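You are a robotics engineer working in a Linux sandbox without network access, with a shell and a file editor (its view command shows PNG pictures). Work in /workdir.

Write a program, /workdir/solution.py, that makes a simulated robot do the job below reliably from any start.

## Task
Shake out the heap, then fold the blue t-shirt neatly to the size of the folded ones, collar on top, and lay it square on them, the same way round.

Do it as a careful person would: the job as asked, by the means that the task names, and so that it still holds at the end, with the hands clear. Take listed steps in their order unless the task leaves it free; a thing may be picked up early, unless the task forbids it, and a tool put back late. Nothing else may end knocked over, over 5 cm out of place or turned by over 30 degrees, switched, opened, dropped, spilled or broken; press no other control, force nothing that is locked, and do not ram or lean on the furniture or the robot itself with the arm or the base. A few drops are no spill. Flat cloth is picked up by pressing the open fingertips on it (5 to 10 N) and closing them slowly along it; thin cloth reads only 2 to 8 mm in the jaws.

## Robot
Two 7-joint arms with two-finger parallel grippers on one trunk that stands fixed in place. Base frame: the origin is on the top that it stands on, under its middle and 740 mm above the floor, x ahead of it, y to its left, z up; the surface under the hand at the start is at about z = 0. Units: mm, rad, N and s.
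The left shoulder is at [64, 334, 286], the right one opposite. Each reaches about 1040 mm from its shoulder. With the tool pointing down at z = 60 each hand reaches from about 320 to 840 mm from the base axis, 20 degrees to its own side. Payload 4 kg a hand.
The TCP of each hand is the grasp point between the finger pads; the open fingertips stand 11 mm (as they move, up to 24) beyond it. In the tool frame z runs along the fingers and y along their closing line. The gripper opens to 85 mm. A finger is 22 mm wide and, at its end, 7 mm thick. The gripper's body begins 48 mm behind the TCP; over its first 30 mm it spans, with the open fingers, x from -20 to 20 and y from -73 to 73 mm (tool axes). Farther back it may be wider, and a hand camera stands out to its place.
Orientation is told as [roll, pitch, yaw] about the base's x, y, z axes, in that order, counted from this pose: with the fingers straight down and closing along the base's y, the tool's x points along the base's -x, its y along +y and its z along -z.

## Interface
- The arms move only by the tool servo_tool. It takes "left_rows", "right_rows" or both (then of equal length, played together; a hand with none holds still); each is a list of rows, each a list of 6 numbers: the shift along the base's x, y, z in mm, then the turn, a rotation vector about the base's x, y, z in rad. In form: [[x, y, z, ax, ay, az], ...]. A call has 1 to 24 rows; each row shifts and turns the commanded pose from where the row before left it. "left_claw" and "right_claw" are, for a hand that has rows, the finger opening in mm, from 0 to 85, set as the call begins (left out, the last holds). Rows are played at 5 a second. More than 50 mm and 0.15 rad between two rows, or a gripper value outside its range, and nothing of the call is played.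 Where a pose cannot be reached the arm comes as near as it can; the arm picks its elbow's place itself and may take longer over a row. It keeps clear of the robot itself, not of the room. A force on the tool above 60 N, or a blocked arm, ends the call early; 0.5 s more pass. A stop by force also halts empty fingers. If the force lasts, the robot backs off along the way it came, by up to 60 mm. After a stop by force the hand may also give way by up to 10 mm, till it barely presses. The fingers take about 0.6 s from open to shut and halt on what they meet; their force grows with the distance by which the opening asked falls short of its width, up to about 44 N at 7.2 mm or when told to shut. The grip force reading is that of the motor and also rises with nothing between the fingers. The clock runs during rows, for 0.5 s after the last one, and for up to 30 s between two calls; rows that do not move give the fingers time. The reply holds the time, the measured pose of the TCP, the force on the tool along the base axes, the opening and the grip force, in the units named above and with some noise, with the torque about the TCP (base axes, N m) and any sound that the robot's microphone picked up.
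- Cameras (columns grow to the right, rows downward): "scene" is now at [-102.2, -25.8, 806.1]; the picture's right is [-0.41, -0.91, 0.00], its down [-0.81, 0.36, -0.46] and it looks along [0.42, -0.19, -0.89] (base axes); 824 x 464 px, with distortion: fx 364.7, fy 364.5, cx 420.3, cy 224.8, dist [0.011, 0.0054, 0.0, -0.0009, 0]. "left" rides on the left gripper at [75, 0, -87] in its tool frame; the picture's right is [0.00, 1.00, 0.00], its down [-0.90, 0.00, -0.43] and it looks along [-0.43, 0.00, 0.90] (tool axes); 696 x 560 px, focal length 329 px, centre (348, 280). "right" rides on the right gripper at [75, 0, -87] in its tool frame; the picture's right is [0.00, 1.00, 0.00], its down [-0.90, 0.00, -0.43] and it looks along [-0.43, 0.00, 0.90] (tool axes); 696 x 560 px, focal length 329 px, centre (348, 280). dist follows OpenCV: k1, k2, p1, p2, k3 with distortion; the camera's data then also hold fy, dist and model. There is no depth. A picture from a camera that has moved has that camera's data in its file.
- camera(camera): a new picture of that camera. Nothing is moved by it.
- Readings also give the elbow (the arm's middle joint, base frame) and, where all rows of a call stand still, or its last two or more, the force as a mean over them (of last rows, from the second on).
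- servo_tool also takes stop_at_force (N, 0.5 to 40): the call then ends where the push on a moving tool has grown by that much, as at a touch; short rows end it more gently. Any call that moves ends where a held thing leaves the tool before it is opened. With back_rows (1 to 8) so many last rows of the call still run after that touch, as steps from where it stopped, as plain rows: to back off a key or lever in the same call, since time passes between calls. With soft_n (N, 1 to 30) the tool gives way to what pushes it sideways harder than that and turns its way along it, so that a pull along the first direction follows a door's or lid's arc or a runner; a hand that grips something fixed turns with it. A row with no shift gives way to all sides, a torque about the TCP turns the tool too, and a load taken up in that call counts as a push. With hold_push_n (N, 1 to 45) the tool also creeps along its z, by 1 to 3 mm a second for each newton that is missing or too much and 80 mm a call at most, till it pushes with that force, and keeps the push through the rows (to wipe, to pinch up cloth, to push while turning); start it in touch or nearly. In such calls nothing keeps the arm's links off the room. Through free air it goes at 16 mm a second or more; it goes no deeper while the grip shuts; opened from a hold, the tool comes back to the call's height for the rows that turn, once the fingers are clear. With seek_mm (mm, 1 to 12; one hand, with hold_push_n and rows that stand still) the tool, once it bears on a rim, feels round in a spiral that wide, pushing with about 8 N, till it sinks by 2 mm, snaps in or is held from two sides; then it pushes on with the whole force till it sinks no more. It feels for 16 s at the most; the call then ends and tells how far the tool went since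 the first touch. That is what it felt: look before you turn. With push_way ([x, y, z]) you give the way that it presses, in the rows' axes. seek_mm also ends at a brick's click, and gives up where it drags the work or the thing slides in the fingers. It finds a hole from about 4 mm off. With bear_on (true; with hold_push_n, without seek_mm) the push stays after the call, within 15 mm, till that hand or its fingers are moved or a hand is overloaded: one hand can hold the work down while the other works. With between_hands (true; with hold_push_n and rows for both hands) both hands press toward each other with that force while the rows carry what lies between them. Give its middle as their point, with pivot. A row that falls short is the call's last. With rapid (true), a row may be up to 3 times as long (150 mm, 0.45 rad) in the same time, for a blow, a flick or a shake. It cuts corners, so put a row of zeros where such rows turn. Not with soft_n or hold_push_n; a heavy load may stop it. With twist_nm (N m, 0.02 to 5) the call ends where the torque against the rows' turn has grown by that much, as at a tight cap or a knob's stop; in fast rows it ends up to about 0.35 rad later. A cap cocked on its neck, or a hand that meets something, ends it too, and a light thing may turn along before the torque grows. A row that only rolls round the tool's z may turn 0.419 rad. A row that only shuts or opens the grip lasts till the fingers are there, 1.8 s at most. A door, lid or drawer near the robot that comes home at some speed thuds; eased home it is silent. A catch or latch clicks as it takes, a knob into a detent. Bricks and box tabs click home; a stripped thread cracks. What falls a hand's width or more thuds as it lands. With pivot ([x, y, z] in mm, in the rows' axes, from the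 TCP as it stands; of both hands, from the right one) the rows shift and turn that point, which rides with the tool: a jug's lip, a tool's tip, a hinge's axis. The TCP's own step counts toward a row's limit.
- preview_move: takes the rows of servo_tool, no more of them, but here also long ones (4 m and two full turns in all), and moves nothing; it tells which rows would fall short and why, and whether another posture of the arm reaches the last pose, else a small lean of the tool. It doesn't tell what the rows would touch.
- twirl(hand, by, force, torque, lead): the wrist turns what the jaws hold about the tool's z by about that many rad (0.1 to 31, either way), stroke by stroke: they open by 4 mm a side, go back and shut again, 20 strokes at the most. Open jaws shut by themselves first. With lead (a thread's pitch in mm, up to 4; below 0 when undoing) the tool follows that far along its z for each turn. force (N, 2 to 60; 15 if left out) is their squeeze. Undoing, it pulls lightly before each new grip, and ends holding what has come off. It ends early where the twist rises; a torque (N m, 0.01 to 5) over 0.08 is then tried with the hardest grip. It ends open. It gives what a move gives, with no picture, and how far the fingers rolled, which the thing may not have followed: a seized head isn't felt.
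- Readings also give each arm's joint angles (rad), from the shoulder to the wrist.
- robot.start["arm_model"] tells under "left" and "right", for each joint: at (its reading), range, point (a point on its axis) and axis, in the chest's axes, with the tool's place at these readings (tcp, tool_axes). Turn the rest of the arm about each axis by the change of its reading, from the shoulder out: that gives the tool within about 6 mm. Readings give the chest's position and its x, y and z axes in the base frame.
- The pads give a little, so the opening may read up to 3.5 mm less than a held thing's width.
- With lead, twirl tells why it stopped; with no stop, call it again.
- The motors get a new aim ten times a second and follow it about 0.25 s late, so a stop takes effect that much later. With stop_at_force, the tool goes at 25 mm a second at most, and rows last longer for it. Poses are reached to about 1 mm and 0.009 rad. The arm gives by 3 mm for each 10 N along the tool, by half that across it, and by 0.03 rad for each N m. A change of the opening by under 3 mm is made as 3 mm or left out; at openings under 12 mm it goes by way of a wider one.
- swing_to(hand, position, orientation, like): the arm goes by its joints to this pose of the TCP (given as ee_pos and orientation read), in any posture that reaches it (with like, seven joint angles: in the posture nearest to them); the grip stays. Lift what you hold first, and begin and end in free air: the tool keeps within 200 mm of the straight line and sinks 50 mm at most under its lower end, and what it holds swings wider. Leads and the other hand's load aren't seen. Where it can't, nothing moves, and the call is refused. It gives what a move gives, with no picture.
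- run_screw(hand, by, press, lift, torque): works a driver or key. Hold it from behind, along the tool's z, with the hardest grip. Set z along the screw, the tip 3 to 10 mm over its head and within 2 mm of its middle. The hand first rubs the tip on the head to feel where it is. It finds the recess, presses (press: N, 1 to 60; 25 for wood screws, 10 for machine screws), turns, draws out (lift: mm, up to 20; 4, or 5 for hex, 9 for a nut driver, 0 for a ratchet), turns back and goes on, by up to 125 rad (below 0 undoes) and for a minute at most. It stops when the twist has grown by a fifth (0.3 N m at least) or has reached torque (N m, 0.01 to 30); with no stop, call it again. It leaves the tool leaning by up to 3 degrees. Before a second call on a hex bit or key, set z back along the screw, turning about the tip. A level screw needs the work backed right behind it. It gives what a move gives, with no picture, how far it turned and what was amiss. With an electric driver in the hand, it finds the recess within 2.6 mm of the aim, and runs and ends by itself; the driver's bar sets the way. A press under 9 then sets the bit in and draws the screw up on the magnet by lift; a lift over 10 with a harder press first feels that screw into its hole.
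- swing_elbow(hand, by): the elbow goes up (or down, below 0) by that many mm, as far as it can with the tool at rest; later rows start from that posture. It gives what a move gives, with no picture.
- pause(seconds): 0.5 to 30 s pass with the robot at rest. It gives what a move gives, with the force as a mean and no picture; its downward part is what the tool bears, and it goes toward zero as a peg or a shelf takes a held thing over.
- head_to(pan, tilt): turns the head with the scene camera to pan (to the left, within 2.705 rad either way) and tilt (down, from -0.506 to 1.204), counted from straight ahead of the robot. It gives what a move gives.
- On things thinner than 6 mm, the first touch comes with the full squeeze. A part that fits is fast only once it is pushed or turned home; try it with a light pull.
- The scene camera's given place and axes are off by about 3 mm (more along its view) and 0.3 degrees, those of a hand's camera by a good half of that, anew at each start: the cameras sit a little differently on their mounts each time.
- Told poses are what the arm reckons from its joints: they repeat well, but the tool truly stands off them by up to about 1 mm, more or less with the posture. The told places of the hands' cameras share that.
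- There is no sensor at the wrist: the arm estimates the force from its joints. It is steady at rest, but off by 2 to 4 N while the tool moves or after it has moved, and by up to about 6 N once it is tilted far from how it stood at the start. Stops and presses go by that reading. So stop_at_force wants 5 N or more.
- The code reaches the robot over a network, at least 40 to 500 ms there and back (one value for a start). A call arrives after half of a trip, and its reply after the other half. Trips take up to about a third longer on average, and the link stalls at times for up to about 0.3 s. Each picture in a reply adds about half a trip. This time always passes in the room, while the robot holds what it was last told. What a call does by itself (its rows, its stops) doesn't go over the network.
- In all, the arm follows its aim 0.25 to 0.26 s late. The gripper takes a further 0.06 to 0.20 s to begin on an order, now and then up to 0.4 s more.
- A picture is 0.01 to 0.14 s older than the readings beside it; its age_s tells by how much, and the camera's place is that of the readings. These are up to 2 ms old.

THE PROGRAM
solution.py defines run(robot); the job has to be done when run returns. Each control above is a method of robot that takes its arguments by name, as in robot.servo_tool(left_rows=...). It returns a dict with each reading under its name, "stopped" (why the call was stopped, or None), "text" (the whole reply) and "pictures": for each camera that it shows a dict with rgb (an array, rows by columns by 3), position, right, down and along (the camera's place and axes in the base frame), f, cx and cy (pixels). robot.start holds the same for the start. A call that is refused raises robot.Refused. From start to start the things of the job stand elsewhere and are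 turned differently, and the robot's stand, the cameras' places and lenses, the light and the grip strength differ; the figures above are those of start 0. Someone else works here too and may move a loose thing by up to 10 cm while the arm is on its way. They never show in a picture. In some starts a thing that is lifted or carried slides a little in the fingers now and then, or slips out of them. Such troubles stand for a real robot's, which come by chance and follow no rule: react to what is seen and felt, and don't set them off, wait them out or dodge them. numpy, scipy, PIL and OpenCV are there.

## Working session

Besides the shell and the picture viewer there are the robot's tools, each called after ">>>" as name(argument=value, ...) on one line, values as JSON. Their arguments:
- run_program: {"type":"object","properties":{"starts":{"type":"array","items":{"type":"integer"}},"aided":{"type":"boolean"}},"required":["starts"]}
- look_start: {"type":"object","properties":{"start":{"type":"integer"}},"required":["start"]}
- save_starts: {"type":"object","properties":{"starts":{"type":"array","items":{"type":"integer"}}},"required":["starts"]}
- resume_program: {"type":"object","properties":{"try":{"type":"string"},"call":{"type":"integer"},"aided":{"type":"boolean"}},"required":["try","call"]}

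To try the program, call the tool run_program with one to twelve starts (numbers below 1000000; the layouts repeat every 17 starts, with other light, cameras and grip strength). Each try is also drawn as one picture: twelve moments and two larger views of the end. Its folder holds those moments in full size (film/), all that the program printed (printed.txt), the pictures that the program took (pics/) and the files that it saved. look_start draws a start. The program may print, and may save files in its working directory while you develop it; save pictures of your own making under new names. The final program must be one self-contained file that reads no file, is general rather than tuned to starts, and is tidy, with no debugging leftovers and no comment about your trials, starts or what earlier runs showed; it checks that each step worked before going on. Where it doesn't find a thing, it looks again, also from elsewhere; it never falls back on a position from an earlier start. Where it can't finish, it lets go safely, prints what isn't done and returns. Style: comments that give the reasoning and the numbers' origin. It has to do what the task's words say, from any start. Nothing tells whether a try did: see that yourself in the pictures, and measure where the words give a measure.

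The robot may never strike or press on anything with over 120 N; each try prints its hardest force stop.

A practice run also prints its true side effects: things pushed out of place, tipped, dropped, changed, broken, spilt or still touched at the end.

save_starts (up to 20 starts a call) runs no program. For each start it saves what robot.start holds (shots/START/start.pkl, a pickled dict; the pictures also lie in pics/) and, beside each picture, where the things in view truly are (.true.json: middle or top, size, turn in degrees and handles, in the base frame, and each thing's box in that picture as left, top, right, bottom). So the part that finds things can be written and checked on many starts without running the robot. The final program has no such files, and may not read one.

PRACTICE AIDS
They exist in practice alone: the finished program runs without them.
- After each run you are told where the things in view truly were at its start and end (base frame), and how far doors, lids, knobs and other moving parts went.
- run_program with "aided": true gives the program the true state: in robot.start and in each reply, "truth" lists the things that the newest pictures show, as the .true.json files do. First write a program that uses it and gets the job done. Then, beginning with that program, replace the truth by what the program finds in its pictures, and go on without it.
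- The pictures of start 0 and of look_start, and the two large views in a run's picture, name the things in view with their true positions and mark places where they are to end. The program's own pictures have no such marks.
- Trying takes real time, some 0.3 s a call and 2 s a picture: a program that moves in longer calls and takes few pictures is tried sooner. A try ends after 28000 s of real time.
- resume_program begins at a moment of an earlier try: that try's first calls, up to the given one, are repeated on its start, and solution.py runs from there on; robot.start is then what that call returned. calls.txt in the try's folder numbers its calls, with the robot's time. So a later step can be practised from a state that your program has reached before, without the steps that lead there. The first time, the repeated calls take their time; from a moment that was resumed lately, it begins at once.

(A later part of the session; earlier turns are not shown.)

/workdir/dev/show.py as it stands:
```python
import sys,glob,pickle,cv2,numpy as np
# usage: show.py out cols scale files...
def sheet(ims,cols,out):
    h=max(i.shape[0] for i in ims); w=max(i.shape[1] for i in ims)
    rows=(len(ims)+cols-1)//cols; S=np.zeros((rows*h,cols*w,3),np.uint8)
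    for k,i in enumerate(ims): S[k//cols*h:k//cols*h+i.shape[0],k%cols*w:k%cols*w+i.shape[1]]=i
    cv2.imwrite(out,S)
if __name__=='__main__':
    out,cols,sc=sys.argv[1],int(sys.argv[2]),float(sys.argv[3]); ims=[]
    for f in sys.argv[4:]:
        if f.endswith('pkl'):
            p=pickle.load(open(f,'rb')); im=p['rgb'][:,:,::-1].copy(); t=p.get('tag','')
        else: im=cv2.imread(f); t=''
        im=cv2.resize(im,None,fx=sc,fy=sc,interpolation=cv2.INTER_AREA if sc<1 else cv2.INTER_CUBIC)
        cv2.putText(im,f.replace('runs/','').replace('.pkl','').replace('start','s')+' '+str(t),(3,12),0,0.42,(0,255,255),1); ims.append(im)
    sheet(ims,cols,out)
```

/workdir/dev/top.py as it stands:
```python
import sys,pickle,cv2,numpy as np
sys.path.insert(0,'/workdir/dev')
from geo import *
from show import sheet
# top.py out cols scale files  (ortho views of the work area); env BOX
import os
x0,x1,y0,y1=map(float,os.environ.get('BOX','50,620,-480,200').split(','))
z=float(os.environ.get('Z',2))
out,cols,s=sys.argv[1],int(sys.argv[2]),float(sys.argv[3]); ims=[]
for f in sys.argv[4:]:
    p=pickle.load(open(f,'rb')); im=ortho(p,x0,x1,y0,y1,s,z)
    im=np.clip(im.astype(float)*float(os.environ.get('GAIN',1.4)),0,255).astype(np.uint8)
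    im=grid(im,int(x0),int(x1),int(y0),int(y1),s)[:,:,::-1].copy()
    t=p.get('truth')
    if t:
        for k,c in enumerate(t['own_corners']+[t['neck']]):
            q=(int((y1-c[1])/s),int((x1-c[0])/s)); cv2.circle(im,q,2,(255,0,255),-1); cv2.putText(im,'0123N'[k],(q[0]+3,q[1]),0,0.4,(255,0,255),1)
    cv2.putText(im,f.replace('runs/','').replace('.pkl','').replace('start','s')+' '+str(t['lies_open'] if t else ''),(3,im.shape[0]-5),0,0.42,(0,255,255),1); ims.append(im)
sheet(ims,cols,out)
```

```bash
cd /workdir; for s in 0 1 3 5 6 12; do echo "=== $s"; grep -E "^(==|length|sheet|tips|table|stretch|axes|near|tip )" runs/019_start$s/log.txt | cut -c1-170; done
```

```text
=== 0
== survey @0 []
table 558.0 -428.0 fill [0.9 0.8] [(array([377.8, 309.1]), array([257.4, 222. ]), np.float64(0.15660187822468627)), (array([ 237.3, -207.3]), array([179.3, 186.7]), np.fl
== pick_heap @6 []
== take_lowest @16 ['left']
tip [365. -58. 516.] 508.20000000000005 spread [40. 56. 16.] 308
tip [365. -57. 516.] 508.20000000000005 spread [40. 56. 16.] 299
length 292.0
== hand_over @27 ['left', np.float64(292.0)]
== take_lowest @32 ['right']
tip [380. -18. 321.] 312.4 spread [36. 52. 12.] 201
tip [380. -19. 321.] 312.4 spread [36. 52. 12.] 194
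length 488.0
== hand_over @42 ['right', np.float64(488.0)]
== take_lowest @47 ['left']
tip [504. -16. 241.] 232.79999999999995 spread [16. 48. 16.] 115
tip [474. -17. 285.] 276.79999999999995 spread [48. 72. 16.] 444
length 524.0
== lay_diagonal @57 [np.float64(524.0)]
sheet 0.5136065060994682 272.0 85132.34050201096 0.0
== take_tips @67 ['left']
tips left [ 233. -108.] [500.7  70.7] printed 376.0 area 106432.0
== take_lowest @76 ['left']
tip [423. -16. 205.] 198.39999999999998 spread [24. 64. 12.] 257
tip [428. -35. 202.] 198.39999999999998 spread [16. 40. 12.] 71
length None
== take_lowest @90 ['left']
tip [421. -19. 205.] 198.5 spread [28. 64. 12.] 306
tip [427. -39. 202.] 198.5 spread [16. 40. 12.] 83
length None
== take_lowest @103 ['left']
tip [421. -23. 204.] 198.0 spread [32. 64. 12.] 350
tip [426. -41. 202.] 198.0 spread [20. 44. 12.] 104
length None
== take_lowest @116 ['left']
tip [418. -26. 205.] 198.5 spread [40. 64. 12.] 437
tip [423. -45. 203.] 198.5 spread [24. 44. 12.] 137
length None
== take_lowest @129 ['left']
tip [415. -28. 204.] 198.29999999999995 spread [44. 72. 12.] 563
tip [419. -48. 202.] 198.29999999999995 spread [40. 48. 12.] 194
length None
== take_lowest @142 ['left']
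tip [414. -31. 204.] 198.60000000000002 spread [40. 72. 12.] 584
tip [417. -51. 203.] 198.60000000000002 spread [40. 52. 12.] 205
length None
== take_lowest @155 ['left']
tip [417. -19. 204.] 198.20000000000005 spread [44. 68. 12.] 477
tip [423. -39. 202.] 198.20000000000005 spread [32. 48. 12.] 143
length None
== take_lowest @168 ['left']
tip [419. -18. 205.] 198.29999999999995 spread [52. 68. 12.] 414
tip [425. -38. 202.] 198.29999999999995 spread [24. 44. 12.] 120
length None
=== 1
== survey @0 []
table 558.0 -428.0 fill [0.9 0.7] [(array([348.8, 195.4]), array([254.8, 217.5]), np.float64(0.14189706781824563)), (array([ 239.9, -216.6]), array([156.4, 222.9]), np.fl
== pick_heap @6 []
== take_lowest @13 ['left']
tip [345.  89. 203.] 200.0 spread [36. 28. 12.] 83
tip [365. -93. 528.] 520.0 spread [60. 52. 16.] 372
length 280.0
== hand_over @24 ['left', np.float64(280.0)]
== take_lowest @29 ['right']
tip [449. -38. 319.] 311.0 spread [20. 40. 16.] 109
tip [449. -38. 319.] 311.0 spread [20. 40. 16.] 108
length 488.0
== hand_over @39 ['right', np.float64(488.0)]
== take_lowest @44 ['left']
tip [420. -10. 312.] 303.1 spread [48. 52. 12.] 281
tip [420. -10. 312.] 303.1 spread [48. 52. 12.] 278
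length 496.0
== lay_diagonal @54 [np.float64(496.0)]
sheet 0.4597663804440318 184.0 50313.54654424751 0.0
== take_tips @64 ['right']
tips right [ 331.8 -194.7] [ 477.7 -352.3] printed 0.0 area 55304.0
== hold_side @71 []
stretch 322.4983875928685 1.0425898866949974
stretch 334.1073031228141 1.3333692012625358
stretch 346.3762838301722 1.5254536058154644
stretch 358.19461190810785 2.0339773568962944
sheet 1.0871942446043161 448.0 125496.90087791192 5589.743186658937
== hand_over @80 ['right', np.float64(358.19461190810785)]
== take_lowest @86 ['left']
tip [407. -68. 206.] 199.29999999999995 spread [32. 64. 12.] 325
tip [ 419. -100.  201.] 199.29999999999995 spread [ 8. 20.  8.] 16
length None
== take_lowest @99 ['left']
tip [405. -71. 205.] 199.20000000000005 spread [36. 64. 12.] 403
tip [ 416. -102.  201.] 199.20000000000005 spread [16. 24.  8.] 22
length None
== take_lowest @112 ['left']
tip [405. -72. 205.] 199.20000000000005 spread [40. 64. 12.] 419
tip [ 415. -103.  201.] 199.20000000000005 spread [12. 24.  8.] 18
length None
== take_lowest @125 ['left']
tip [405. -73. 205.] 198.79999999999995 spread [40. 68. 12.] 450
tip [ 414. -103.  200.] 198.79999999999995 spread [16. 24.  8.] 22
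length None
== take_lowest @138 ['left']
tip [404. -72. 205.] 199.0 spread [40. 64. 12.] 435
tip [ 413. -104.  201.] 199.0 spread [16. 24.  8.] 23
length None
== take_lowest @151 ['left']
tip [404. -72. 205.] 198.89999999999998 spread [40. 68. 12.] 444
tip [ 414. -104.  200.] 198.89999999999998 spread [12. 24.  8.] 18
length None
== take_lowest @164 ['left']
tip [405. -74. 205.] 198.39999999999998 spread [40. 68. 12.] 432
tip [ 415. -105.  200.] 198.39999999999998 spread [12. 24.  8.] 21
length None
== take_lowest @177 ['left']
tip [404. -72. 205.] 198.60000000000002 spread [36. 64. 12.] 422
tip [ 415. -104.  201.] 198.60000000000002 spread [16. 28.  8.] 26
length None
=== 3
== survey @0 []
table 500.0 -388.0 fill [0.9 0.7] [(array([270., 374.]), array([220., 252.]), np.float64(1.5707963267948966)), (array([ 183.3, -180. ]), array([160.7, 224.5]), np.float64
== pick_heap @6 []
== take_lowest @13 ['left']
tip [435. -21. 505.] 495.5 spread [52. 52. 12.] 290
tip [435. -21. 505.] 495.5 spread [52. 52. 12.] 290
length 304.0
== hand_over @24 ['left', np.float64(304.0)]
== take_lowest @29 ['right']
tip [410. -52. 288.] 280.29999999999995 spread [20. 60. 12.] 132
tip [410. -52. 288.] 280.29999999999995 spread [16. 60. 12.] 130
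length 520.0
== hand_over @39 ['right', np.float64(520.0)]
== take_lowest @44 ['left']
tip [440. -42. 247.] 239.60000000000002 spread [52. 40. 16.] 197
tip [410. -57. 264.] 255.60000000000002 spread [56. 64. 16.] 404
length None
== take_lowest @57 ['left']
tip [439. -49. 256.] 247.89999999999998 spread [52. 52. 16.] 147
tip [419. -49. 265.] 255.89999999999998 spread [56. 52. 20.] 231
length None
== take_lowest @70 ['left']
tip [444. -51. 255.] 247.79999999999995 spread [40. 48. 16.] 88
tip [419. -50. 265.] 255.79999999999995 spread [56. 52. 16.] 204
length None
== take_lowest @83 ['left']
tip [420. -51. 260.] 251.60000000000002 spread [72. 52. 20.] 231
tip [413. -53. 268.] 259.6 spread [64. 60. 20.] 341
length None
== take_lowest @96 ['left']
tip [428. -48. 260.] 251.70000000000005 spread [68. 56. 16.] 268
tip [426. -47. 264.] 255.70000000000005 spread [60. 56. 20.] 235
length None
== take_lowest @109 ['left']
tip [445. -46. 251.] 243.89999999999998 spread [52. 48. 16.] 172
tip [423. -49. 261.] 251.89999999999998 spread [52. 56. 16.] 168
length None
=== 5
== survey @0 []
table 562.0 -428.0 fill [0.9 0.8] [(array([378.5, 252.8]), array([253.4, 223.7]), np.float64(0.1418970511734888)), (array([ 254.3, -196.4]), array([162.5, 244.1]), np.flo
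== pick_heap @6 []
== take_lowest @13 ['left']
tip [355. 126. 203.] 200.10000000000002 spread [32. 12. 12.] 43
tip [456. -21. 516.] 508.1 spread [40. 64. 16.] 291
length 292.0
== hand_over @24 ['left', np.float64(292.0)]
== take_lowest @29 ['right']
tip [424. -40. 312.] 304.5 spread [52. 68. 16.] 368
tip [424. -40. 312.] 304.5 spread [52. 68. 16.] 368
length 496.0
== hand_over @39 ['right', np.float64(496.0)]
== take_lowest @44 ['left']
tip [406. -42. 322.] 312.79999999999995 spread [44. 44. 12.] 183
tip [406. -42. 322.] 312.79999999999995 spread [44. 44. 12.] 183
length 488.0
== lay_diagonal @54 [np.float64(488.0)]
sheet 0.5446842525979217 244.0 59453.17018891706 0.0
== take_tips @64 ['left']
tips left [ 269.6 -165.2] [476.4  88. ] printed 0.0 area 76748.0
== take_lowest @73 ['right']
tip [423. -81. 223.] 213.89999999999998 spread [68. 60. 12.] 333
tip [425. -83. 223.] 213.89999999999998 spread [68. 56. 12.] 294
length 584.0
== lay_diagonal @84 [np.float64(584.0)]
sheet 0.40373096871340125 276.0 91522.15772826197 0.0
== take_tips @94 ['right']
tips right [ 241. -170.] [ 471.2 -341.2] printed 600.0 area 98280.0
== hold_side @101 []
stretch 324.7606195338345 1.0018413400798027
stretch 336.31314277024615 1.2369012792873915
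stretch 348.694622843542 1.3251381771085304
stretch 360.07522825098647 2.446498393817835
sheet 0.6116415958142577 448.0 98300.47471010912 0.0
== lay_open @110 []
=== 6
== survey @0 []
table 552.0 -434.0 fill [0.9 0.7] [(array([309.5, 185.5]), array([225.2, 246. ]), np.float64(1.2490457207486465)), (array([ 230.6, -225.8]), array([158.8, 223.3]), np.flo
== pick_heap @6 []
== take_lowest @13 ['left']
tip [446. -35. 524.] 515.5 spread [60. 48. 12.] 357
tip [446. -35. 524.] 515.5 spread [60. 48. 12.] 357
length 284.0
== hand_over @24 ['left', np.float64(284.0)]
== take_lowest @29 ['right']
tip [377. -64. 421.] 412.5 spread [64. 52. 12.] 428
tip [377. -64. 421.] 412.5 spread [64. 52. 12.] 428
length 388.0
== hand_over @39 ['right', np.float64(388.0)]
== take_lowest @44 ['left']
tip [463. -35. 329.] 320.1 spread [52. 52. 12.] 234
tip [463. -35. 329.] 320.1 spread [52. 52. 12.] 234
length 480.0
== hand_over @54 ['left', np.float64(480.0)]
== take_lowest @59 ['right']
tip [402. -10. 289.] 280.4 spread [40. 64. 12.] 243
tip [402. -10. 289.] 280.4 spread [40. 64. 12.] 243
length 520.0
== lay_diagonal @69 [np.float64(520.0)]
sheet 0.6218195064201802 336.0 109218.32551676106 996.2903125816289
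== take_tips @79 ['left']
tips left [ 194.7 -152.7] [502. -21.] printed 6868.0 area 102868.0
== take_lowest @88 ['left']
tip [471. -36. 255.] 246.70000000000005 spread [32. 48. 16.] 133
tip [469. -36. 259.] 250.70000000000005 spread [36. 52. 16.] 169
length 548.0
== lay_diagonal @99 [np.float64(548.0)]
sheet 0.2295869970690114 324.0 114135.20617062031 8628.403145912922
== take_tips @109 ['right']
tips right [ 200.  -266.5] [ 453.2 -401.2] printed 4948.0 area 89172.0
== hold_side @116 []
stretch 321.3871963846724 -0.42246074492138946
stretch 333.0032582423181 -0.5254655841740373
stretch 345.28673591668706 -0.45975118598405756
stretch 357.1937989383355 -0.7225089382056561
stretch 368.57168909182377 -0.5045039021205436
stretch 381.26632424068083 0.4601843650938666
stretch 392.4915795275104 1.0463111279538608
stretch 404.179786728629 2.443478010878228
sheet 0.5906474820143884 532.0 131877.7938037383 0.0
== lay_open @129 []
=== 12
== survey @0 []
table 556.0 -434.0 fill [0.9 0.8] [(array([347., 236.]), array([220., 250.]), np.float64(1.5707963267948966)), (array([ 253.5, -217. ]), array([177.3, 228.7]), np.float64
== pick_heap @6 []
== take_lowest @13 ['left']
tip [ 380. -118.  396.] 387.6 spread [28. 72. 12.] 187
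tip [ 380. -118.  396.] 387.6 spread [28. 72. 12.] 185
length 412.0
== hand_over @24 ['left', np.float64(412.0)]
== take_lowest @29 ['right']
tip [358. -46. 321.] 312.20000000000005 spread [48. 68. 12.] 378
tip [358. -46. 321.] 312.20000000000005 spread [48. 68. 12.] 378
length 488.0
== hand_over @39 ['right', np.float64(488.0)]
== take_lowest @44 ['left']
tip [ 412. -114.  340.] 332.20000000000005 spread [40. 52. 16.] 249
tip [ 412. -114.  340.] 332.20000000000005 spread [40. 52. 16.] 248
length 468.0
== lay_diagonal @54 [np.float64(468.0)]
sheet 0.38773469029654317 284.0 85198.34278254384 0.0
== take_tips @64 ['right']
tips right [ 238.7 -195.3] [ 496. -385.] printed 0.0 area 98472.0
== hold_side @71 []
stretch 321.67816214346914 -0.20751429304212654
stretch 333.7377413479033 0.039716919206844725
stretch 345.15256047145294 0.8142661661760142
stretch 357.64633368734536 1.0262058100552407
stretch 369.5285374636172 1.06150705132299
stretch 381.9652602004533 0.6360704269857985
stretch 393.1504928141386 1.462843650281747
stretch 406.11674429897613 1.3406185232454209
sheet 0.710757378349289 448.0 112545.86124342683 0.0
== lay_open @84 []
```

```bash
cd /workdir && ls runs/019_start0/*.pkl | tr '\n' ' '; echo; for s in 0 1 5 6 12; do echo "== $s"; grep -A1 -E "camera.*scene" runs/019_start$s/log.txt | grep -E "^#|truth" | paste - - | cut -c1-200 | tail -12; done
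```

```text
runs/019_start0/p004_scene.pkl runs/019_start0/p005_left.pkl runs/019_start0/p006_right.pkl runs/019_start0/p007_scene.pkl runs/019_start0/p018_scene.pkl runs/019_start0/p020_right.pkl runs/019_start0/p022_right.pkl runs/019_start0/p023_scene.pkl runs/019_start0/p025_right.pkl runs/019_start0/p033_scene.pkl runs/019_start0/p035_left.pkl runs/019_start0/p037_left.pkl runs/019_start0/p038_scene.pkl runs/019_start0/p040_left.pkl runs/019_start0/p048_scene.pkl runs/019_start0/p050_right.pkl runs/019_start0/p052_right.pkl runs/019_start0/p053_scene.pkl runs/019_start0/p055_right.pkl runs/019_start0/p060_scene.pkl runs/019_start0/p069_scene.pkl runs/019_start0/p078_scene.pkl runs/019_start0/p080_right.pkl runs/019_start0/p082_right.pkl runs/019_start0/p083_scene.pkl runs/019_start0/p085_right.pkl runs/019_start0/p091_scene.pkl runs/019_start0/p093_right.pkl runs/019_start0/p095_right.pkl runs/019_start0/p096_scene.pkl runs/019_start0/p098_right.pkl runs/019_start0/p104_scene.pkl runs/019_start0/p106_right.pkl runs/019_start0/p108_right.pkl runs/019_start0/p109_scene.pkl runs/019_start0/p111_right.pkl runs/019_start0/p117_scene.pkl runs/019_start0/p119_right.pkl runs/019_start0/p121_right.pkl runs/019_start0/p122_scene.pkl runs/019_start0/p124_right.pkl runs/019_start0/p130_scene.pkl runs/019_start0/p132_right.pkl runs/019_start0/p134_right.pkl runs/019_start0/p135_scene.pkl runs/019_start0/p137_right.pkl runs/019_start0/p143_scene.pkl runs/019_start0/p145_right.pkl runs/019_start0/p147_right.pkl runs/019_start0/p148_scene.pkl runs/019_start0/p150_right.pkl runs/019_start0/p156_scene.pkl runs/019_start0/p158_right.pkl runs/019_start0/p160_right.pkl runs/019_start0/p161_scene.pkl runs/019_start0/p163_right.pkl runs/019_start0/p169_scene.pkl runs/019_start0/p171_right.pkl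 runs/019_start0/p173_right.pkl runs/019_start0/p174_scene.pkl runs/019_start0/p176_right.pkl 
== 0
#104 camera t None real 1120 {'camera': 'scene'} 0 	      truth [[368.0, -10.0, 253.0], [360.0, -68.0, 418.0], [409.0, -70.0, 785.0], [437.0, -131.0, 292.0]] [352.0, -62.0, 551.0] 0.1 807.0
#109 camera t None real 1147 {'camera': 'scene'} 0 	      truth [[369.0, -9.0, 254.0], [359.0, -66.0, 419.0], [408.0, -70.0, 785.0], [434.0, -133.0, 293.0]] [351.0, -60.0, 551.0] 0.09 808.0
#117 camera t None real 1211 {'camera': 'scene'} 0 	      truth [[365.0, -14.0, 253.0], [360.0, -70.0, 419.0], [409.0, -70.0, 785.0], [438.0, -131.0, 292.0]] [350.0, -65.0, 551.0] 0.09 808.0
#122 camera t None real 1234 {'camera': 'scene'} 0 	      truth [[363.0, -14.0, 254.0], [359.0, -69.0, 419.0], [409.0, -70.0, 785.0], [436.0, -133.0, 292.0]] [350.0, -62.0, 551.0] 0.1 808.0
#130 camera t None real 1284 {'camera': 'scene'} 0 	      truth [[361.0, -19.0, 248.0], [360.0, -75.0, 414.0], [408.0, -71.0, 785.0], [442.0, -127.0, 287.0]] [348.0, -71.0, 546.0] 0.1 803.0
#135 camera t None real 1305 {'camera': 'scene'} 0 	      truth [[358.0, -16.0, 249.0], [357.0, -72.0, 414.0], [408.0, -71.0, 785.0], [435.0, -130.0, 287.0]] [346.0, -66.0, 546.0] 0.1 803.0
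#143 camera t None real 1352 {'camera': 'scene'} 0 	      truth [[358.0, -20.0, 247.0], [360.0, -75.0, 412.0], [408.0, -71.0, 786.0], [442.0, -124.0, 284.0]] [346.0, -71.0, 543.0] 0.1 803.0
#148 camera t None real 1372 {'camera': 'scene'} 0 	      truth [[355.0, -21.0, 247.0], [358.0, -75.0, 412.0], [408.0, -71.0, 786.0], [438.0, -127.0, 284.0]] [345.0, -68.0, 543.0] 0.1 803.0
#156 camera t None real 1430 {'camera': 'scene'} 0 	      truth [[377.0, -3.0, 244.0], [361.0, -53.0, 410.0], [405.0, -69.0, 785.0], [414.0, -127.0, 279.0]] [347.0, -42.0, 539.0] 0.1 802.0
#161 camera t None real 1453 {'camera': 'scene'} 0 	      truth [[368.0, -6.0, 245.0], [358.0, -57.0, 410.0], [405.0, -70.0, 785.0], [414.0, -128.0, 280.0]] [346.0, -44.0, 540.0] 0.1 803.0
#169 camera t None real 1507 {'camera': 'scene'} 0 	      truth [[377.0, -5.0, 244.0], [362.0, -54.0, 410.0], [405.0, -70.0, 785.0], [413.0, -129.0, 279.0]] [347.0, -41.0, 539.0] 0.1 803.0
#174 camera t None real 1526 {'camera': 'scene'} 0 	      truth [[372.0, -5.0, 245.0], [360.0, -54.0, 411.0], [405.0, -70.0, 785.0], [410.0, -128.0, 279.0]] [347.0, -40.0, 539.0] 0.1 803.0
== 1
#113 camera t None real 1040 {'camera': 'scene'} 0 	      truth [[370.0, -31.0, 411.0], [360.0, -53.0, 248.0], [481.0, -54.0, 312.0], [412.0, -74.0, 761.0]] [421.0, -128.0, 576.0] 0.11 804.0
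#118 camera t None real 1061 {'camera': 'scene'} 0 	      truth [[370.0, -32.0, 410.0], [361.0, -57.0, 248.0], [481.0, -57.0, 312.0], [412.0, -74.0, 761.0]] [421.0, -129.0, 576.0] 0.11 804.0
#126 camera t None real 1117 {'camera': 'scene'} 0 	      truth [[371.0, -29.0, 410.0], [359.0, -54.0, 248.0], [481.0, -51.0, 311.0], [412.0, -74.0, 760.0]] [423.0, -127.0, 575.0] 0.11 803.0
#131 camera t None real 1139 {'camera': 'scene'} 0 	      truth [[371.0, -31.0, 410.0], [360.0, -58.0, 248.0], [481.0, -54.0, 311.0], [412.0, -75.0, 760.0]] [422.0, -128.0, 575.0] 0.11 803.0
#139 camera t None real 1201 {'camera': 'scene'} 0 	      truth [[370.0, -30.0, 410.0], [360.0, -54.0, 248.0], [481.0, -53.0, 311.0], [411.0, -75.0, 760.0]] [421.0, -128.0, 574.0] 0.11 803.0
#144 camera t None real 1221 {'camera': 'scene'} 0 	      truth [[370.0, -32.0, 410.0], [360.0, -57.0, 248.0], [481.0, -56.0, 311.0], [412.0, -75.0, 759.0]] [421.0, -129.0, 575.0] 0.11 803.0
#152 camera t None real 1276 {'camera': 'scene'} 0 	      truth [[370.0, -29.0, 410.0], [360.0, -53.0, 247.0], [481.0, -54.0, 310.0], [411.0, -74.0, 759.0]] [420.0, -128.0, 574.0] 0.11 803.0
#157 camera t None real 1292 {'camera': 'scene'} 0 	      truth [[370.0, -31.0, 410.0], [360.0, -56.0, 247.0], [480.0, -56.0, 310.0], [411.0, -74.0, 759.0]] [420.0, -128.0, 574.0] 0.11 803.0
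#165 camera t None real 1341 {'camera': 'scene'} 0 	      truth [[371.0, -30.0, 409.0], [361.0, -54.0, 247.0], [481.0, -55.0, 309.0], [411.0, -75.0, 758.0]] [420.0, -129.0, 573.0] 0.11 802.0
#170 camera t None real 1355 {'camera': 'scene'} 0 	      truth [[371.0, -32.0, 410.0], [361.0, -57.0, 247.0], [480.0, -57.0, 310.0], [411.0, -75.0, 758.0]] [420.0, -129.0, 574.0] 0.11 803.0
#178 camera t None real 1397 {'camera': 'scene'} 0 	      truth [[371.0, -31.0, 409.0], [362.0, -53.0, 246.0], [481.0, -54.0, 309.0], [411.0, -75.0, 757.0]] [420.0, -128.0, 573.0] 0.11 802.0
#183 camera t None real 1413 {'camera': 'scene'} 0 	      truth [[370.0, -32.0, 409.0], [362.0, -56.0, 246.0], [480.0, -56.0, 309.0], [411.0, -75.0, 757.0]] [420.0, -129.0, 573.0] 0.11 802.0
== 5
#20 camera t None real 153 {'camera': 'scene'} 0 	      truth [[423.0, -152.0, 597.0], [412.0, -93.0, 601.0], [468.0, -59.0, 515.0], [370.0, -102.0, 541.0]] [411.0, -9.0, 556.0] 0.12 819.0
#30 camera t None real 324 {'camera': 'scene'} 0 	      truth [[421.0, -40.0, 297.0], [481.0, 21.0, 473.0], [397.0, -45.0, 791.0], [387.0, -5.0, 347.0]] [327.0, -75.0, 607.0] 0.1 829.0
#35 camera t None real 347 {'camera': 'scene'} 0 	      truth [[418.0, -39.0, 296.0], [481.0, 20.0, 473.0], [397.0, -45.0, 790.0], [385.0, -8.0, 347.0]] [328.0, -79.0, 608.0] 0.09 828.0
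#45 camera t None real 514 {'camera': 'scene'} 0 	      truth [[404.0, -42.0, 778.0], [400.0, 1.0, 551.0], [396.0, -43.0, 311.0], [311.0, -41.0, 513.0]] [365.0, -120.0, 399.0] 0.09 837.0
#50 camera t None real 535 {'camera': 'scene'} 0 	      truth [[404.0, -42.0, 778.0], [397.0, 1.0, 550.0], [397.0, -45.0, 310.0], [311.0, -46.0, 513.0]] [366.0, -122.0, 398.0] 0.09 836.0
#57 camera t None real 608 {'camera': 'scene'} 0 	      truth [[424.0, 149.0, 479.0], [418.0, -44.0, 301.0], [419.0, -356.0, 484.0], [392.0, -80.0, 278.0]] [409.0, -288.0, 473.0] 0.19 532.0
#66 camera t None real 679 {'camera': 'scene'} 0 	      truth [[456.0, 95.0, 2.0], [297.0, -128.0, 2.0], [486.0, -447.0, 7.0], [245.0, -175.0, 1.0]] [437.0, -378.0, 15.0] 0.43 48.0
#75 camera t None real 780 {'camera': 'scene'} 0 	      truth [[415.0, -6.0, 787.0], [398.0, 33.0, 447.0], [407.0, -61.0, 211.0], [420.0, 19.0, 411.0]] [359.0, -76.0, 292.0] 0.08 796.0
#80 camera t None real 808 {'camera': 'scene'} 0 	      truth [[415.0, -6.0, 787.0], [403.0, 33.0, 447.0], [401.0, -60.0, 211.0], [425.0, 18.0, 412.0]] [352.0, -70.0, 292.0] 0.08 796.0
#87 camera t None real 891 {'camera': 'scene'} 0 	      truth [[419.0, -359.0, 477.0], [422.0, -113.0, 283.0], [421.0, 206.0, 488.0], [424.0, -180.0, 200.0]] [428.0, 74.0, 320.0] 0.13 529.0
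#96 camera t None real 956 {'camera': 'scene'} 0 	      truth [[452.0, -340.0, 24.0], [271.0, -99.0, 6.0], [457.0, 167.0, 37.0], [231.0, -170.0, 1.0]] [326.0, 87.0, 2.0] 0.55 37.0
#110 camera t None real 1131 {'camera': 'scene'} 0 	      truth [[398.0, -307.0, 517.0], [403.0, -147.0, 305.0], [423.0, -98.0, 74.0], [400.0, 17.0, 552.0]] [375.0, 36.0, 287.0] 0.12 574.0
== 6
#35 camera t None real 369 {'camera': 'scene'} 0 	      truth [[403.0, -45.0, 462.0], [349.0, -68.0, 434.0], [402.0, -9.0, 762.0], [406.0, -8.0, 767.0]] [358.0, -74.0, 761.0] 0.09 843.0
#45 camera t None real 534 {'camera': 'scene'} 0 	      truth [[360.0, -6.0, 571.0], [410.0, -68.0, 802.0], [355.0, -35.0, 456.0], [469.0, -49.0, 322.0]] [438.0, -127.0, 370.0] 0.1 826.0
#50 camera t None real 554 {'camera': 'scene'} 0 	      truth [[359.0, -7.0, 571.0], [410.0, -68.0, 801.0], [354.0, -36.0, 456.0], [466.0, -50.0, 321.0]] [442.0, -126.0, 370.0] 0.1 825.0
#60 camera t None real 676 {'camera': 'scene'} 0 	      truth [[395.0, 13.0, 469.0], [415.0, 31.0, 288.0], [418.0, -26.0, 331.0], [392.0, -53.0, 787.0]] [396.0, -72.0, 584.0] 0.1 824.0
#65 camera t None real 697 {'camera': 'scene'} 0 	      truth [[397.0, 14.0, 469.0], [418.0, 32.0, 288.0], [420.0, -28.0, 331.0], [393.0, -53.0, 787.0]] [395.0, -73.0, 584.0] 0.1 824.0
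#72 camera t None real 763 {'camera': 'scene'} 0 	      truth [[437.0, -58.0, 279.0], [421.0, 177.0, 511.0], [415.0, 21.0, 171.0], [419.0, -379.0, 495.0]] [416.0, -244.0, 277.0] 0.21 527.0
#81 camera t None real 843 {'camera': 'scene'} 0 	      truth [[392.0, -204.0, 2.0], [506.0, 5.0, 5.0], [185.0, -144.0, 1.0], [458.0, -468.0, -113.0]] [265.0, -414.0, 2.0] 0.58 38.0
#90 camera t None real 944 {'camera': 'scene'} 0 	      truth [[477.0, -30.0, 236.0], [399.0, 23.0, 409.0], [407.0, -58.0, 785.0], [373.0, -134.0, 280.0]] [362.0, -14.0, 537.0] 0.1 794.0
#95 camera t None real 963 {'camera': 'scene'} 0 	      truth [[481.0, -40.0, 236.0], [408.0, 22.0, 409.0], [407.0, -59.0, 785.0], [370.0, -133.0, 280.0]] [365.0, -13.0, 537.0] 0.1 794.0
#102 camera t None real 1031 {'camera': 'scene'} 0 	      truth [[421.0, -379.0, 463.0], [425.0, -161.0, 274.0], [419.0, 160.0, 479.0], [395.0, -285.0, 210.0]] [409.0, -7.0, 269.0] 0.14 526.0
#111 camera t None real 1110 {'camera': 'scene'} 0 	      truth [[473.0, -383.0, 2.0], [279.0, -164.0, 1.0], [479.0, 55.0, 28.0], [186.0, -266.0, 1.0]] [263.0, -1.0, 2.0] 0.5 46.0
#129 camera t None real 1286 {'camera': 'scene'} 0 	      truth [[416.0, -333.0, 509.0], [414.0, -348.0, 210.0], [383.0, -98.0, 78.0], [398.0, 47.0, 547.0]] [399.0, 21.0, 281.0] 0.11 562.0
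== 12
#4 camera t None real 17 {'camera': 'scene'} 0 	      truth [[262.0, -288.0, 1.0], [232.0, -242.0, 2.0], [247.0, -114.0, 1.0], [326.0, -259.0, 5.0]] [265.0, -181.0, 52.0] 0.17 127.0
#7 camera t None real 20 {'camera': 'scene'} 0 	      truth [[262.0, -288.0, 1.0], [232.0, -242.0, 2.0], [247.0, -114.0, 1.0], [326.0, -259.0, 5.0]] [265.0, -181.0, 52.0] 0.17 127.0
#15 camera t None real 123 {'camera': 'scene'} 0 	      truth [[394.0, -141.0, 393.0], [443.0, -96.0, 432.0], [423.0, -22.0, 610.0], [490.0, -125.0, 526.0]] [438.0, -7.0, 725.0] 0.1 807.0
#20 camera t None real 153 {'camera': 'scene'} 0 	      truth [[394.0, -140.0, 393.0], [442.0, -95.0, 432.0], [423.0, -21.0, 610.0], [490.0, -123.0, 526.0]] [438.0, -7.0, 726.0] 0.1 807.0
#30 camera t None real 265 {'camera': 'scene'} 0 	      truth [[389.0, -65.0, 798.0], [433.0, -29.0, 551.0], [350.0, -48.0, 311.0], [466.0, -60.0, 498.0]] [413.0, 0.0, 389.0] 0.09 829.0
#35 camera t None real 296 {'camera': 'scene'} 0 	      truth [[389.0, -64.0, 797.0], [432.0, -28.0, 551.0], [350.0, -44.0, 311.0], [462.0, -59.0, 498.0]] [413.0, 3.0, 389.0] 0.09 828.0
#45 camera t None real 468 {'camera': 'scene'} 0 	      truth [[411.0, -121.0, 325.0], [422.0, -17.0, 504.0], [402.0, -40.0, 780.0], [452.0, 2.0, 377.0]] [372.0, -34.0, 638.0] 0.09 830.0
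#50 camera t None real 491 {'camera': 'scene'} 0 	      truth [[411.0, -123.0, 325.0], [421.0, -17.0, 503.0], [402.0, -40.0, 780.0], [451.0, 3.0, 377.0]] [372.0, -34.0, 638.0] 0.09 830.0
#57 camera t None real 568 {'camera': 'scene'} 0 	      truth [[427.0, -359.0, 485.0], [406.0, -154.0, 300.0], [423.0, 141.0, 482.0], [428.0, -175.0, 195.0]] [422.0, 66.0, 340.0] 0.2 536.0
#66 camera t None real 642 {'camera': 'scene'} 0 	      truth [[487.0, -399.0, 2.0], [280.0, -163.0, 15.0], [467.0, 119.0, 5.0], [220.0, -191.0, 1.0]] [353.0, 59.0, 2.0] 0.54 41.0
#84 camera t None real 795 {'camera': 'scene'} 0 	      truth [[400.0, -345.0, 502.0], [445.0, -232.0, 299.0], [430.0, -94.0, 67.0], [397.0, 39.0, 540.0]] [411.0, 37.0, 281.0] 0.11 566.0
```

```bash
cd /workdir && sed -n '/== take_lowest @76/,/== take_lowest @90/p' runs/019_start0/log.txt | cut -c1-220; sed -n '/== lay_open/,$p' runs/019_start5/log.txt | cut -c1-260
```

```text
== take_lowest @76 ['left']
#77 head_to t 156.9 real 934 {'pan': -0.15, 'tilt': 0.7} 0 
#78 camera t None real 936 {'camera': 'scene'} 0 
      truth [[375.0, 0.0, 256.0], [358.0, -58.0, 420.0], [407.0, -69.0, 785.0], [427.0, -137.0, 295.0]] [352.0, -54.0, 553.0] 0.1 809.0
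#79 servo_tool t 160.1 real 949 {'right_claw': 85} 9 
      r [529.7, -278.5, 299.2] F [-3.2, -0.3, -0.5] op 85.0 0.0 [-0.9, 1.0, -0.7, 1.5, -0.8, 1.5, 2.2]
#80 camera t None real 951 {'camera': 'right'} 0 
      truth [[373.0, -1.0, 256.0], [358.0, -59.0, 420.0], [407.0, -69.0, 785.0], [428.0, -138.0, 295.0]] [353.0, -56.0, 553.0] 0.1 809.0
#81 servo_tool t 162.3 real 959 {'right_claw': 85} 4 
      r [368.9, -278.7, 298.7] F [-5.1, -0.9, -0.8] op 85.0 0.1 [-1.2, 0.8, -0.7, 2.0, -0.7, 1.4, 2.5]
#82 camera t None real 961 {'camera': 'right'} 0 
      truth [[374.0, -1.0, 256.0], [358.0, -59.0, 420.0], [407.0, -69.0, 785.0], [428.0, -138.0, 295.0]] [353.0, -56.0, 553.0] 0.1 809.0
#83 camera t None real 964 {'camera': 'scene'} 0 
      truth [[373.0, -1.0, 256.0], [357.0, -59.0, 420.0], [407.0, -69.0, 785.0], [428.0, -138.0, 295.0]] [352.0, -55.0, 553.0] 0.1 809.0
tip [423. -16. 205.] 198.39999999999998 spread [24. 64. 12.] 257
#84 servo_tool t 165.1 real 972 {} 4 
      r [423.0, -144.7, 190.9] F [-3.5, -1.9, -1.2] op 85.0 0.0 [-0.8, 1.1, -0.7, 2.0, -0.9, 1.0, 2.7]
#85 camera t None real 974 {'camera': 'right'} 0 
      truth [[373.0, -1.0, 256.0], [358.0, -59.0, 420.0], [407.0, -69.0, 785.0], [428.0, -138.0, 295.0]] [353.0, -55.0, 553.0] 0.1 809.0
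tip [428. -35. 202.] 198.39999999999998 spread [16. 40. 12.] 71
#86 servo_tool t 167.8 real 986 {} 6 
      r [427.3, -30.4, 214.3] F [-1.9, -1.4, -0.2] op 85.0 0.0 [-0.6, 1.2, -0.9, 2.1, -1.2, 0.7, 2.8]
#87 servo_tool t 169.6 real 994 {'right_claw': 0} 1 
      r [427.6, -30.7, 214.1] F [-1.97, -1.27, -0.33] op 0.0 35.3 [-0.6, 1.2, -0.9, 2.1, -1.2, 0.7, 2.8]
#88 servo_tool t 171.1 real 1001 {'right_claw': 85} 1 
      r [427.6, -30.8, 213.9] F [-1.99, -1.3, -0.3] op 85.0 0.0 [-0.6, 1.2, -0.9, 2.1, -1.2, 0.7, 2.8]
#89 servo_tool t 172.8 real 1010 {} 4 
      r [427.6, -179.9, 229.5] F [-3.4, -1.1, -1.0] op 85.0 0.1 [-0.9, 1.0, -0.7, 2.0, -0.9, 1.1, 2.6]
length None
#90 servo_tool t 175.9 real 1028 {'rapid': True} 8 
      l [399.0, -40.3, 798.5] F [4.9, 1.8, -0.2] op 3.5 9.8 [0.2, -0.1, -0.2, 1.2, -0.9, 1.0, 0.7]
== take_lowest @90 ['left']
== lay_open @110 []
#111 servo_tool t 197.7 real 1152 {} 24 
      l [140.0, -43.8, 530.6] F [4.5, -2.4, -3.1] op 3.3 8.8 [-0.5, -0.5, -0.7, 1.6, -1.1, 1.7, 1.1]
      r [230.3, -379.9, 502.7] F [5.3, 2.7, -2.9] op 2.2 44.4 [-1.4, 1.0, -2.2, 1.4, 0.0, 2.0, 0.5]
      >> right hand out of reach, approached as far as the arm can: row 7 (row 7: joint 6 at its end (1 is at the shoulder); short by 27.0 mm and 0.07 rad)
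#112 servo_tool t 198.8 real 1159 {} 3 
      l [243.4, -44.6, 445.9] F [1.4, -0.4, -2.5] op 3.3 9.5 [-0.7, -0.2, -1.1, 1.8, -1.0, 1.4, 1.3]
      r [321.8, -378.2, 428.1] F [2.2, 1.2, -3.1] op 2.2 43.5 [-1.3, 1.1, -2.1, 1.4, 0.3, 1.9, 0.6]
Traceback (most recent call last):
  File "solution.py", line 677, in run
    if STATE is None and 'experiment' not in globals(): _run(r)
                                                        ~~~~^^^
  File "solution.py", line 623, in run
    axes = job.open_out(job.pick_heap(), 0)
  File "solution.py", line 614, in open_out
    return self.lay_open()
           ~~~~~~~~~~~~~^^
  File "solution.py", line 668, in g
    try: return f(self,*a,**k)
                ~^^^^^^^^^^^^^
  File "solution.py", line 557, in lay_open
    arms.move(paths, slack=40)
    ~~~~~~~~~^^^^^^^^^^^^^^^^^
  File "solution.py", line 104, in move
    raise Trouble(f'the {hand} hand fell short of {ends[hand][0].round()}')
<run_path>.Trouble: the left hand fell short of [694. -47.  35.]
```

```bash
cd /workdir && R=runs/019_start; python3 dev/show.py /tmp/a.png 3 0.75 ${R}0/p080_right.pkl ${R}0/p082_right.pkl ${R}0/p085_right.pkl ${R}0/p083_scene.pkl ${R}3/p050_right.pkl ${R}3/p055_right.pkl; BOX=80,640,-520,300 python3 dev/top.py /tmp/b.png 3 1.4 ${R}0/p069_scene.pkl ${R}1/p066_scene.pkl ${R}5/p066_scene.pkl ${R}5/p096_scene.pkl ${R}6/p081_scene.pkl ${R}6/p111_scene.pkl ${R}12/p066_scene.pkl
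```

```text
Traceback (most recent call last):
  File "/workdir/dev/show.py", line 12, in <module>
    p=pickle.load(open(f,'rb')); im=p['rgb'][:,:,::-1].copy(); t=p.get('tag','')
                  ~~~~^^^^^^^^
FileNotFoundError: [Errno 2] No such file or directory: 'runs/019_start3/p050_right.pkl'
```

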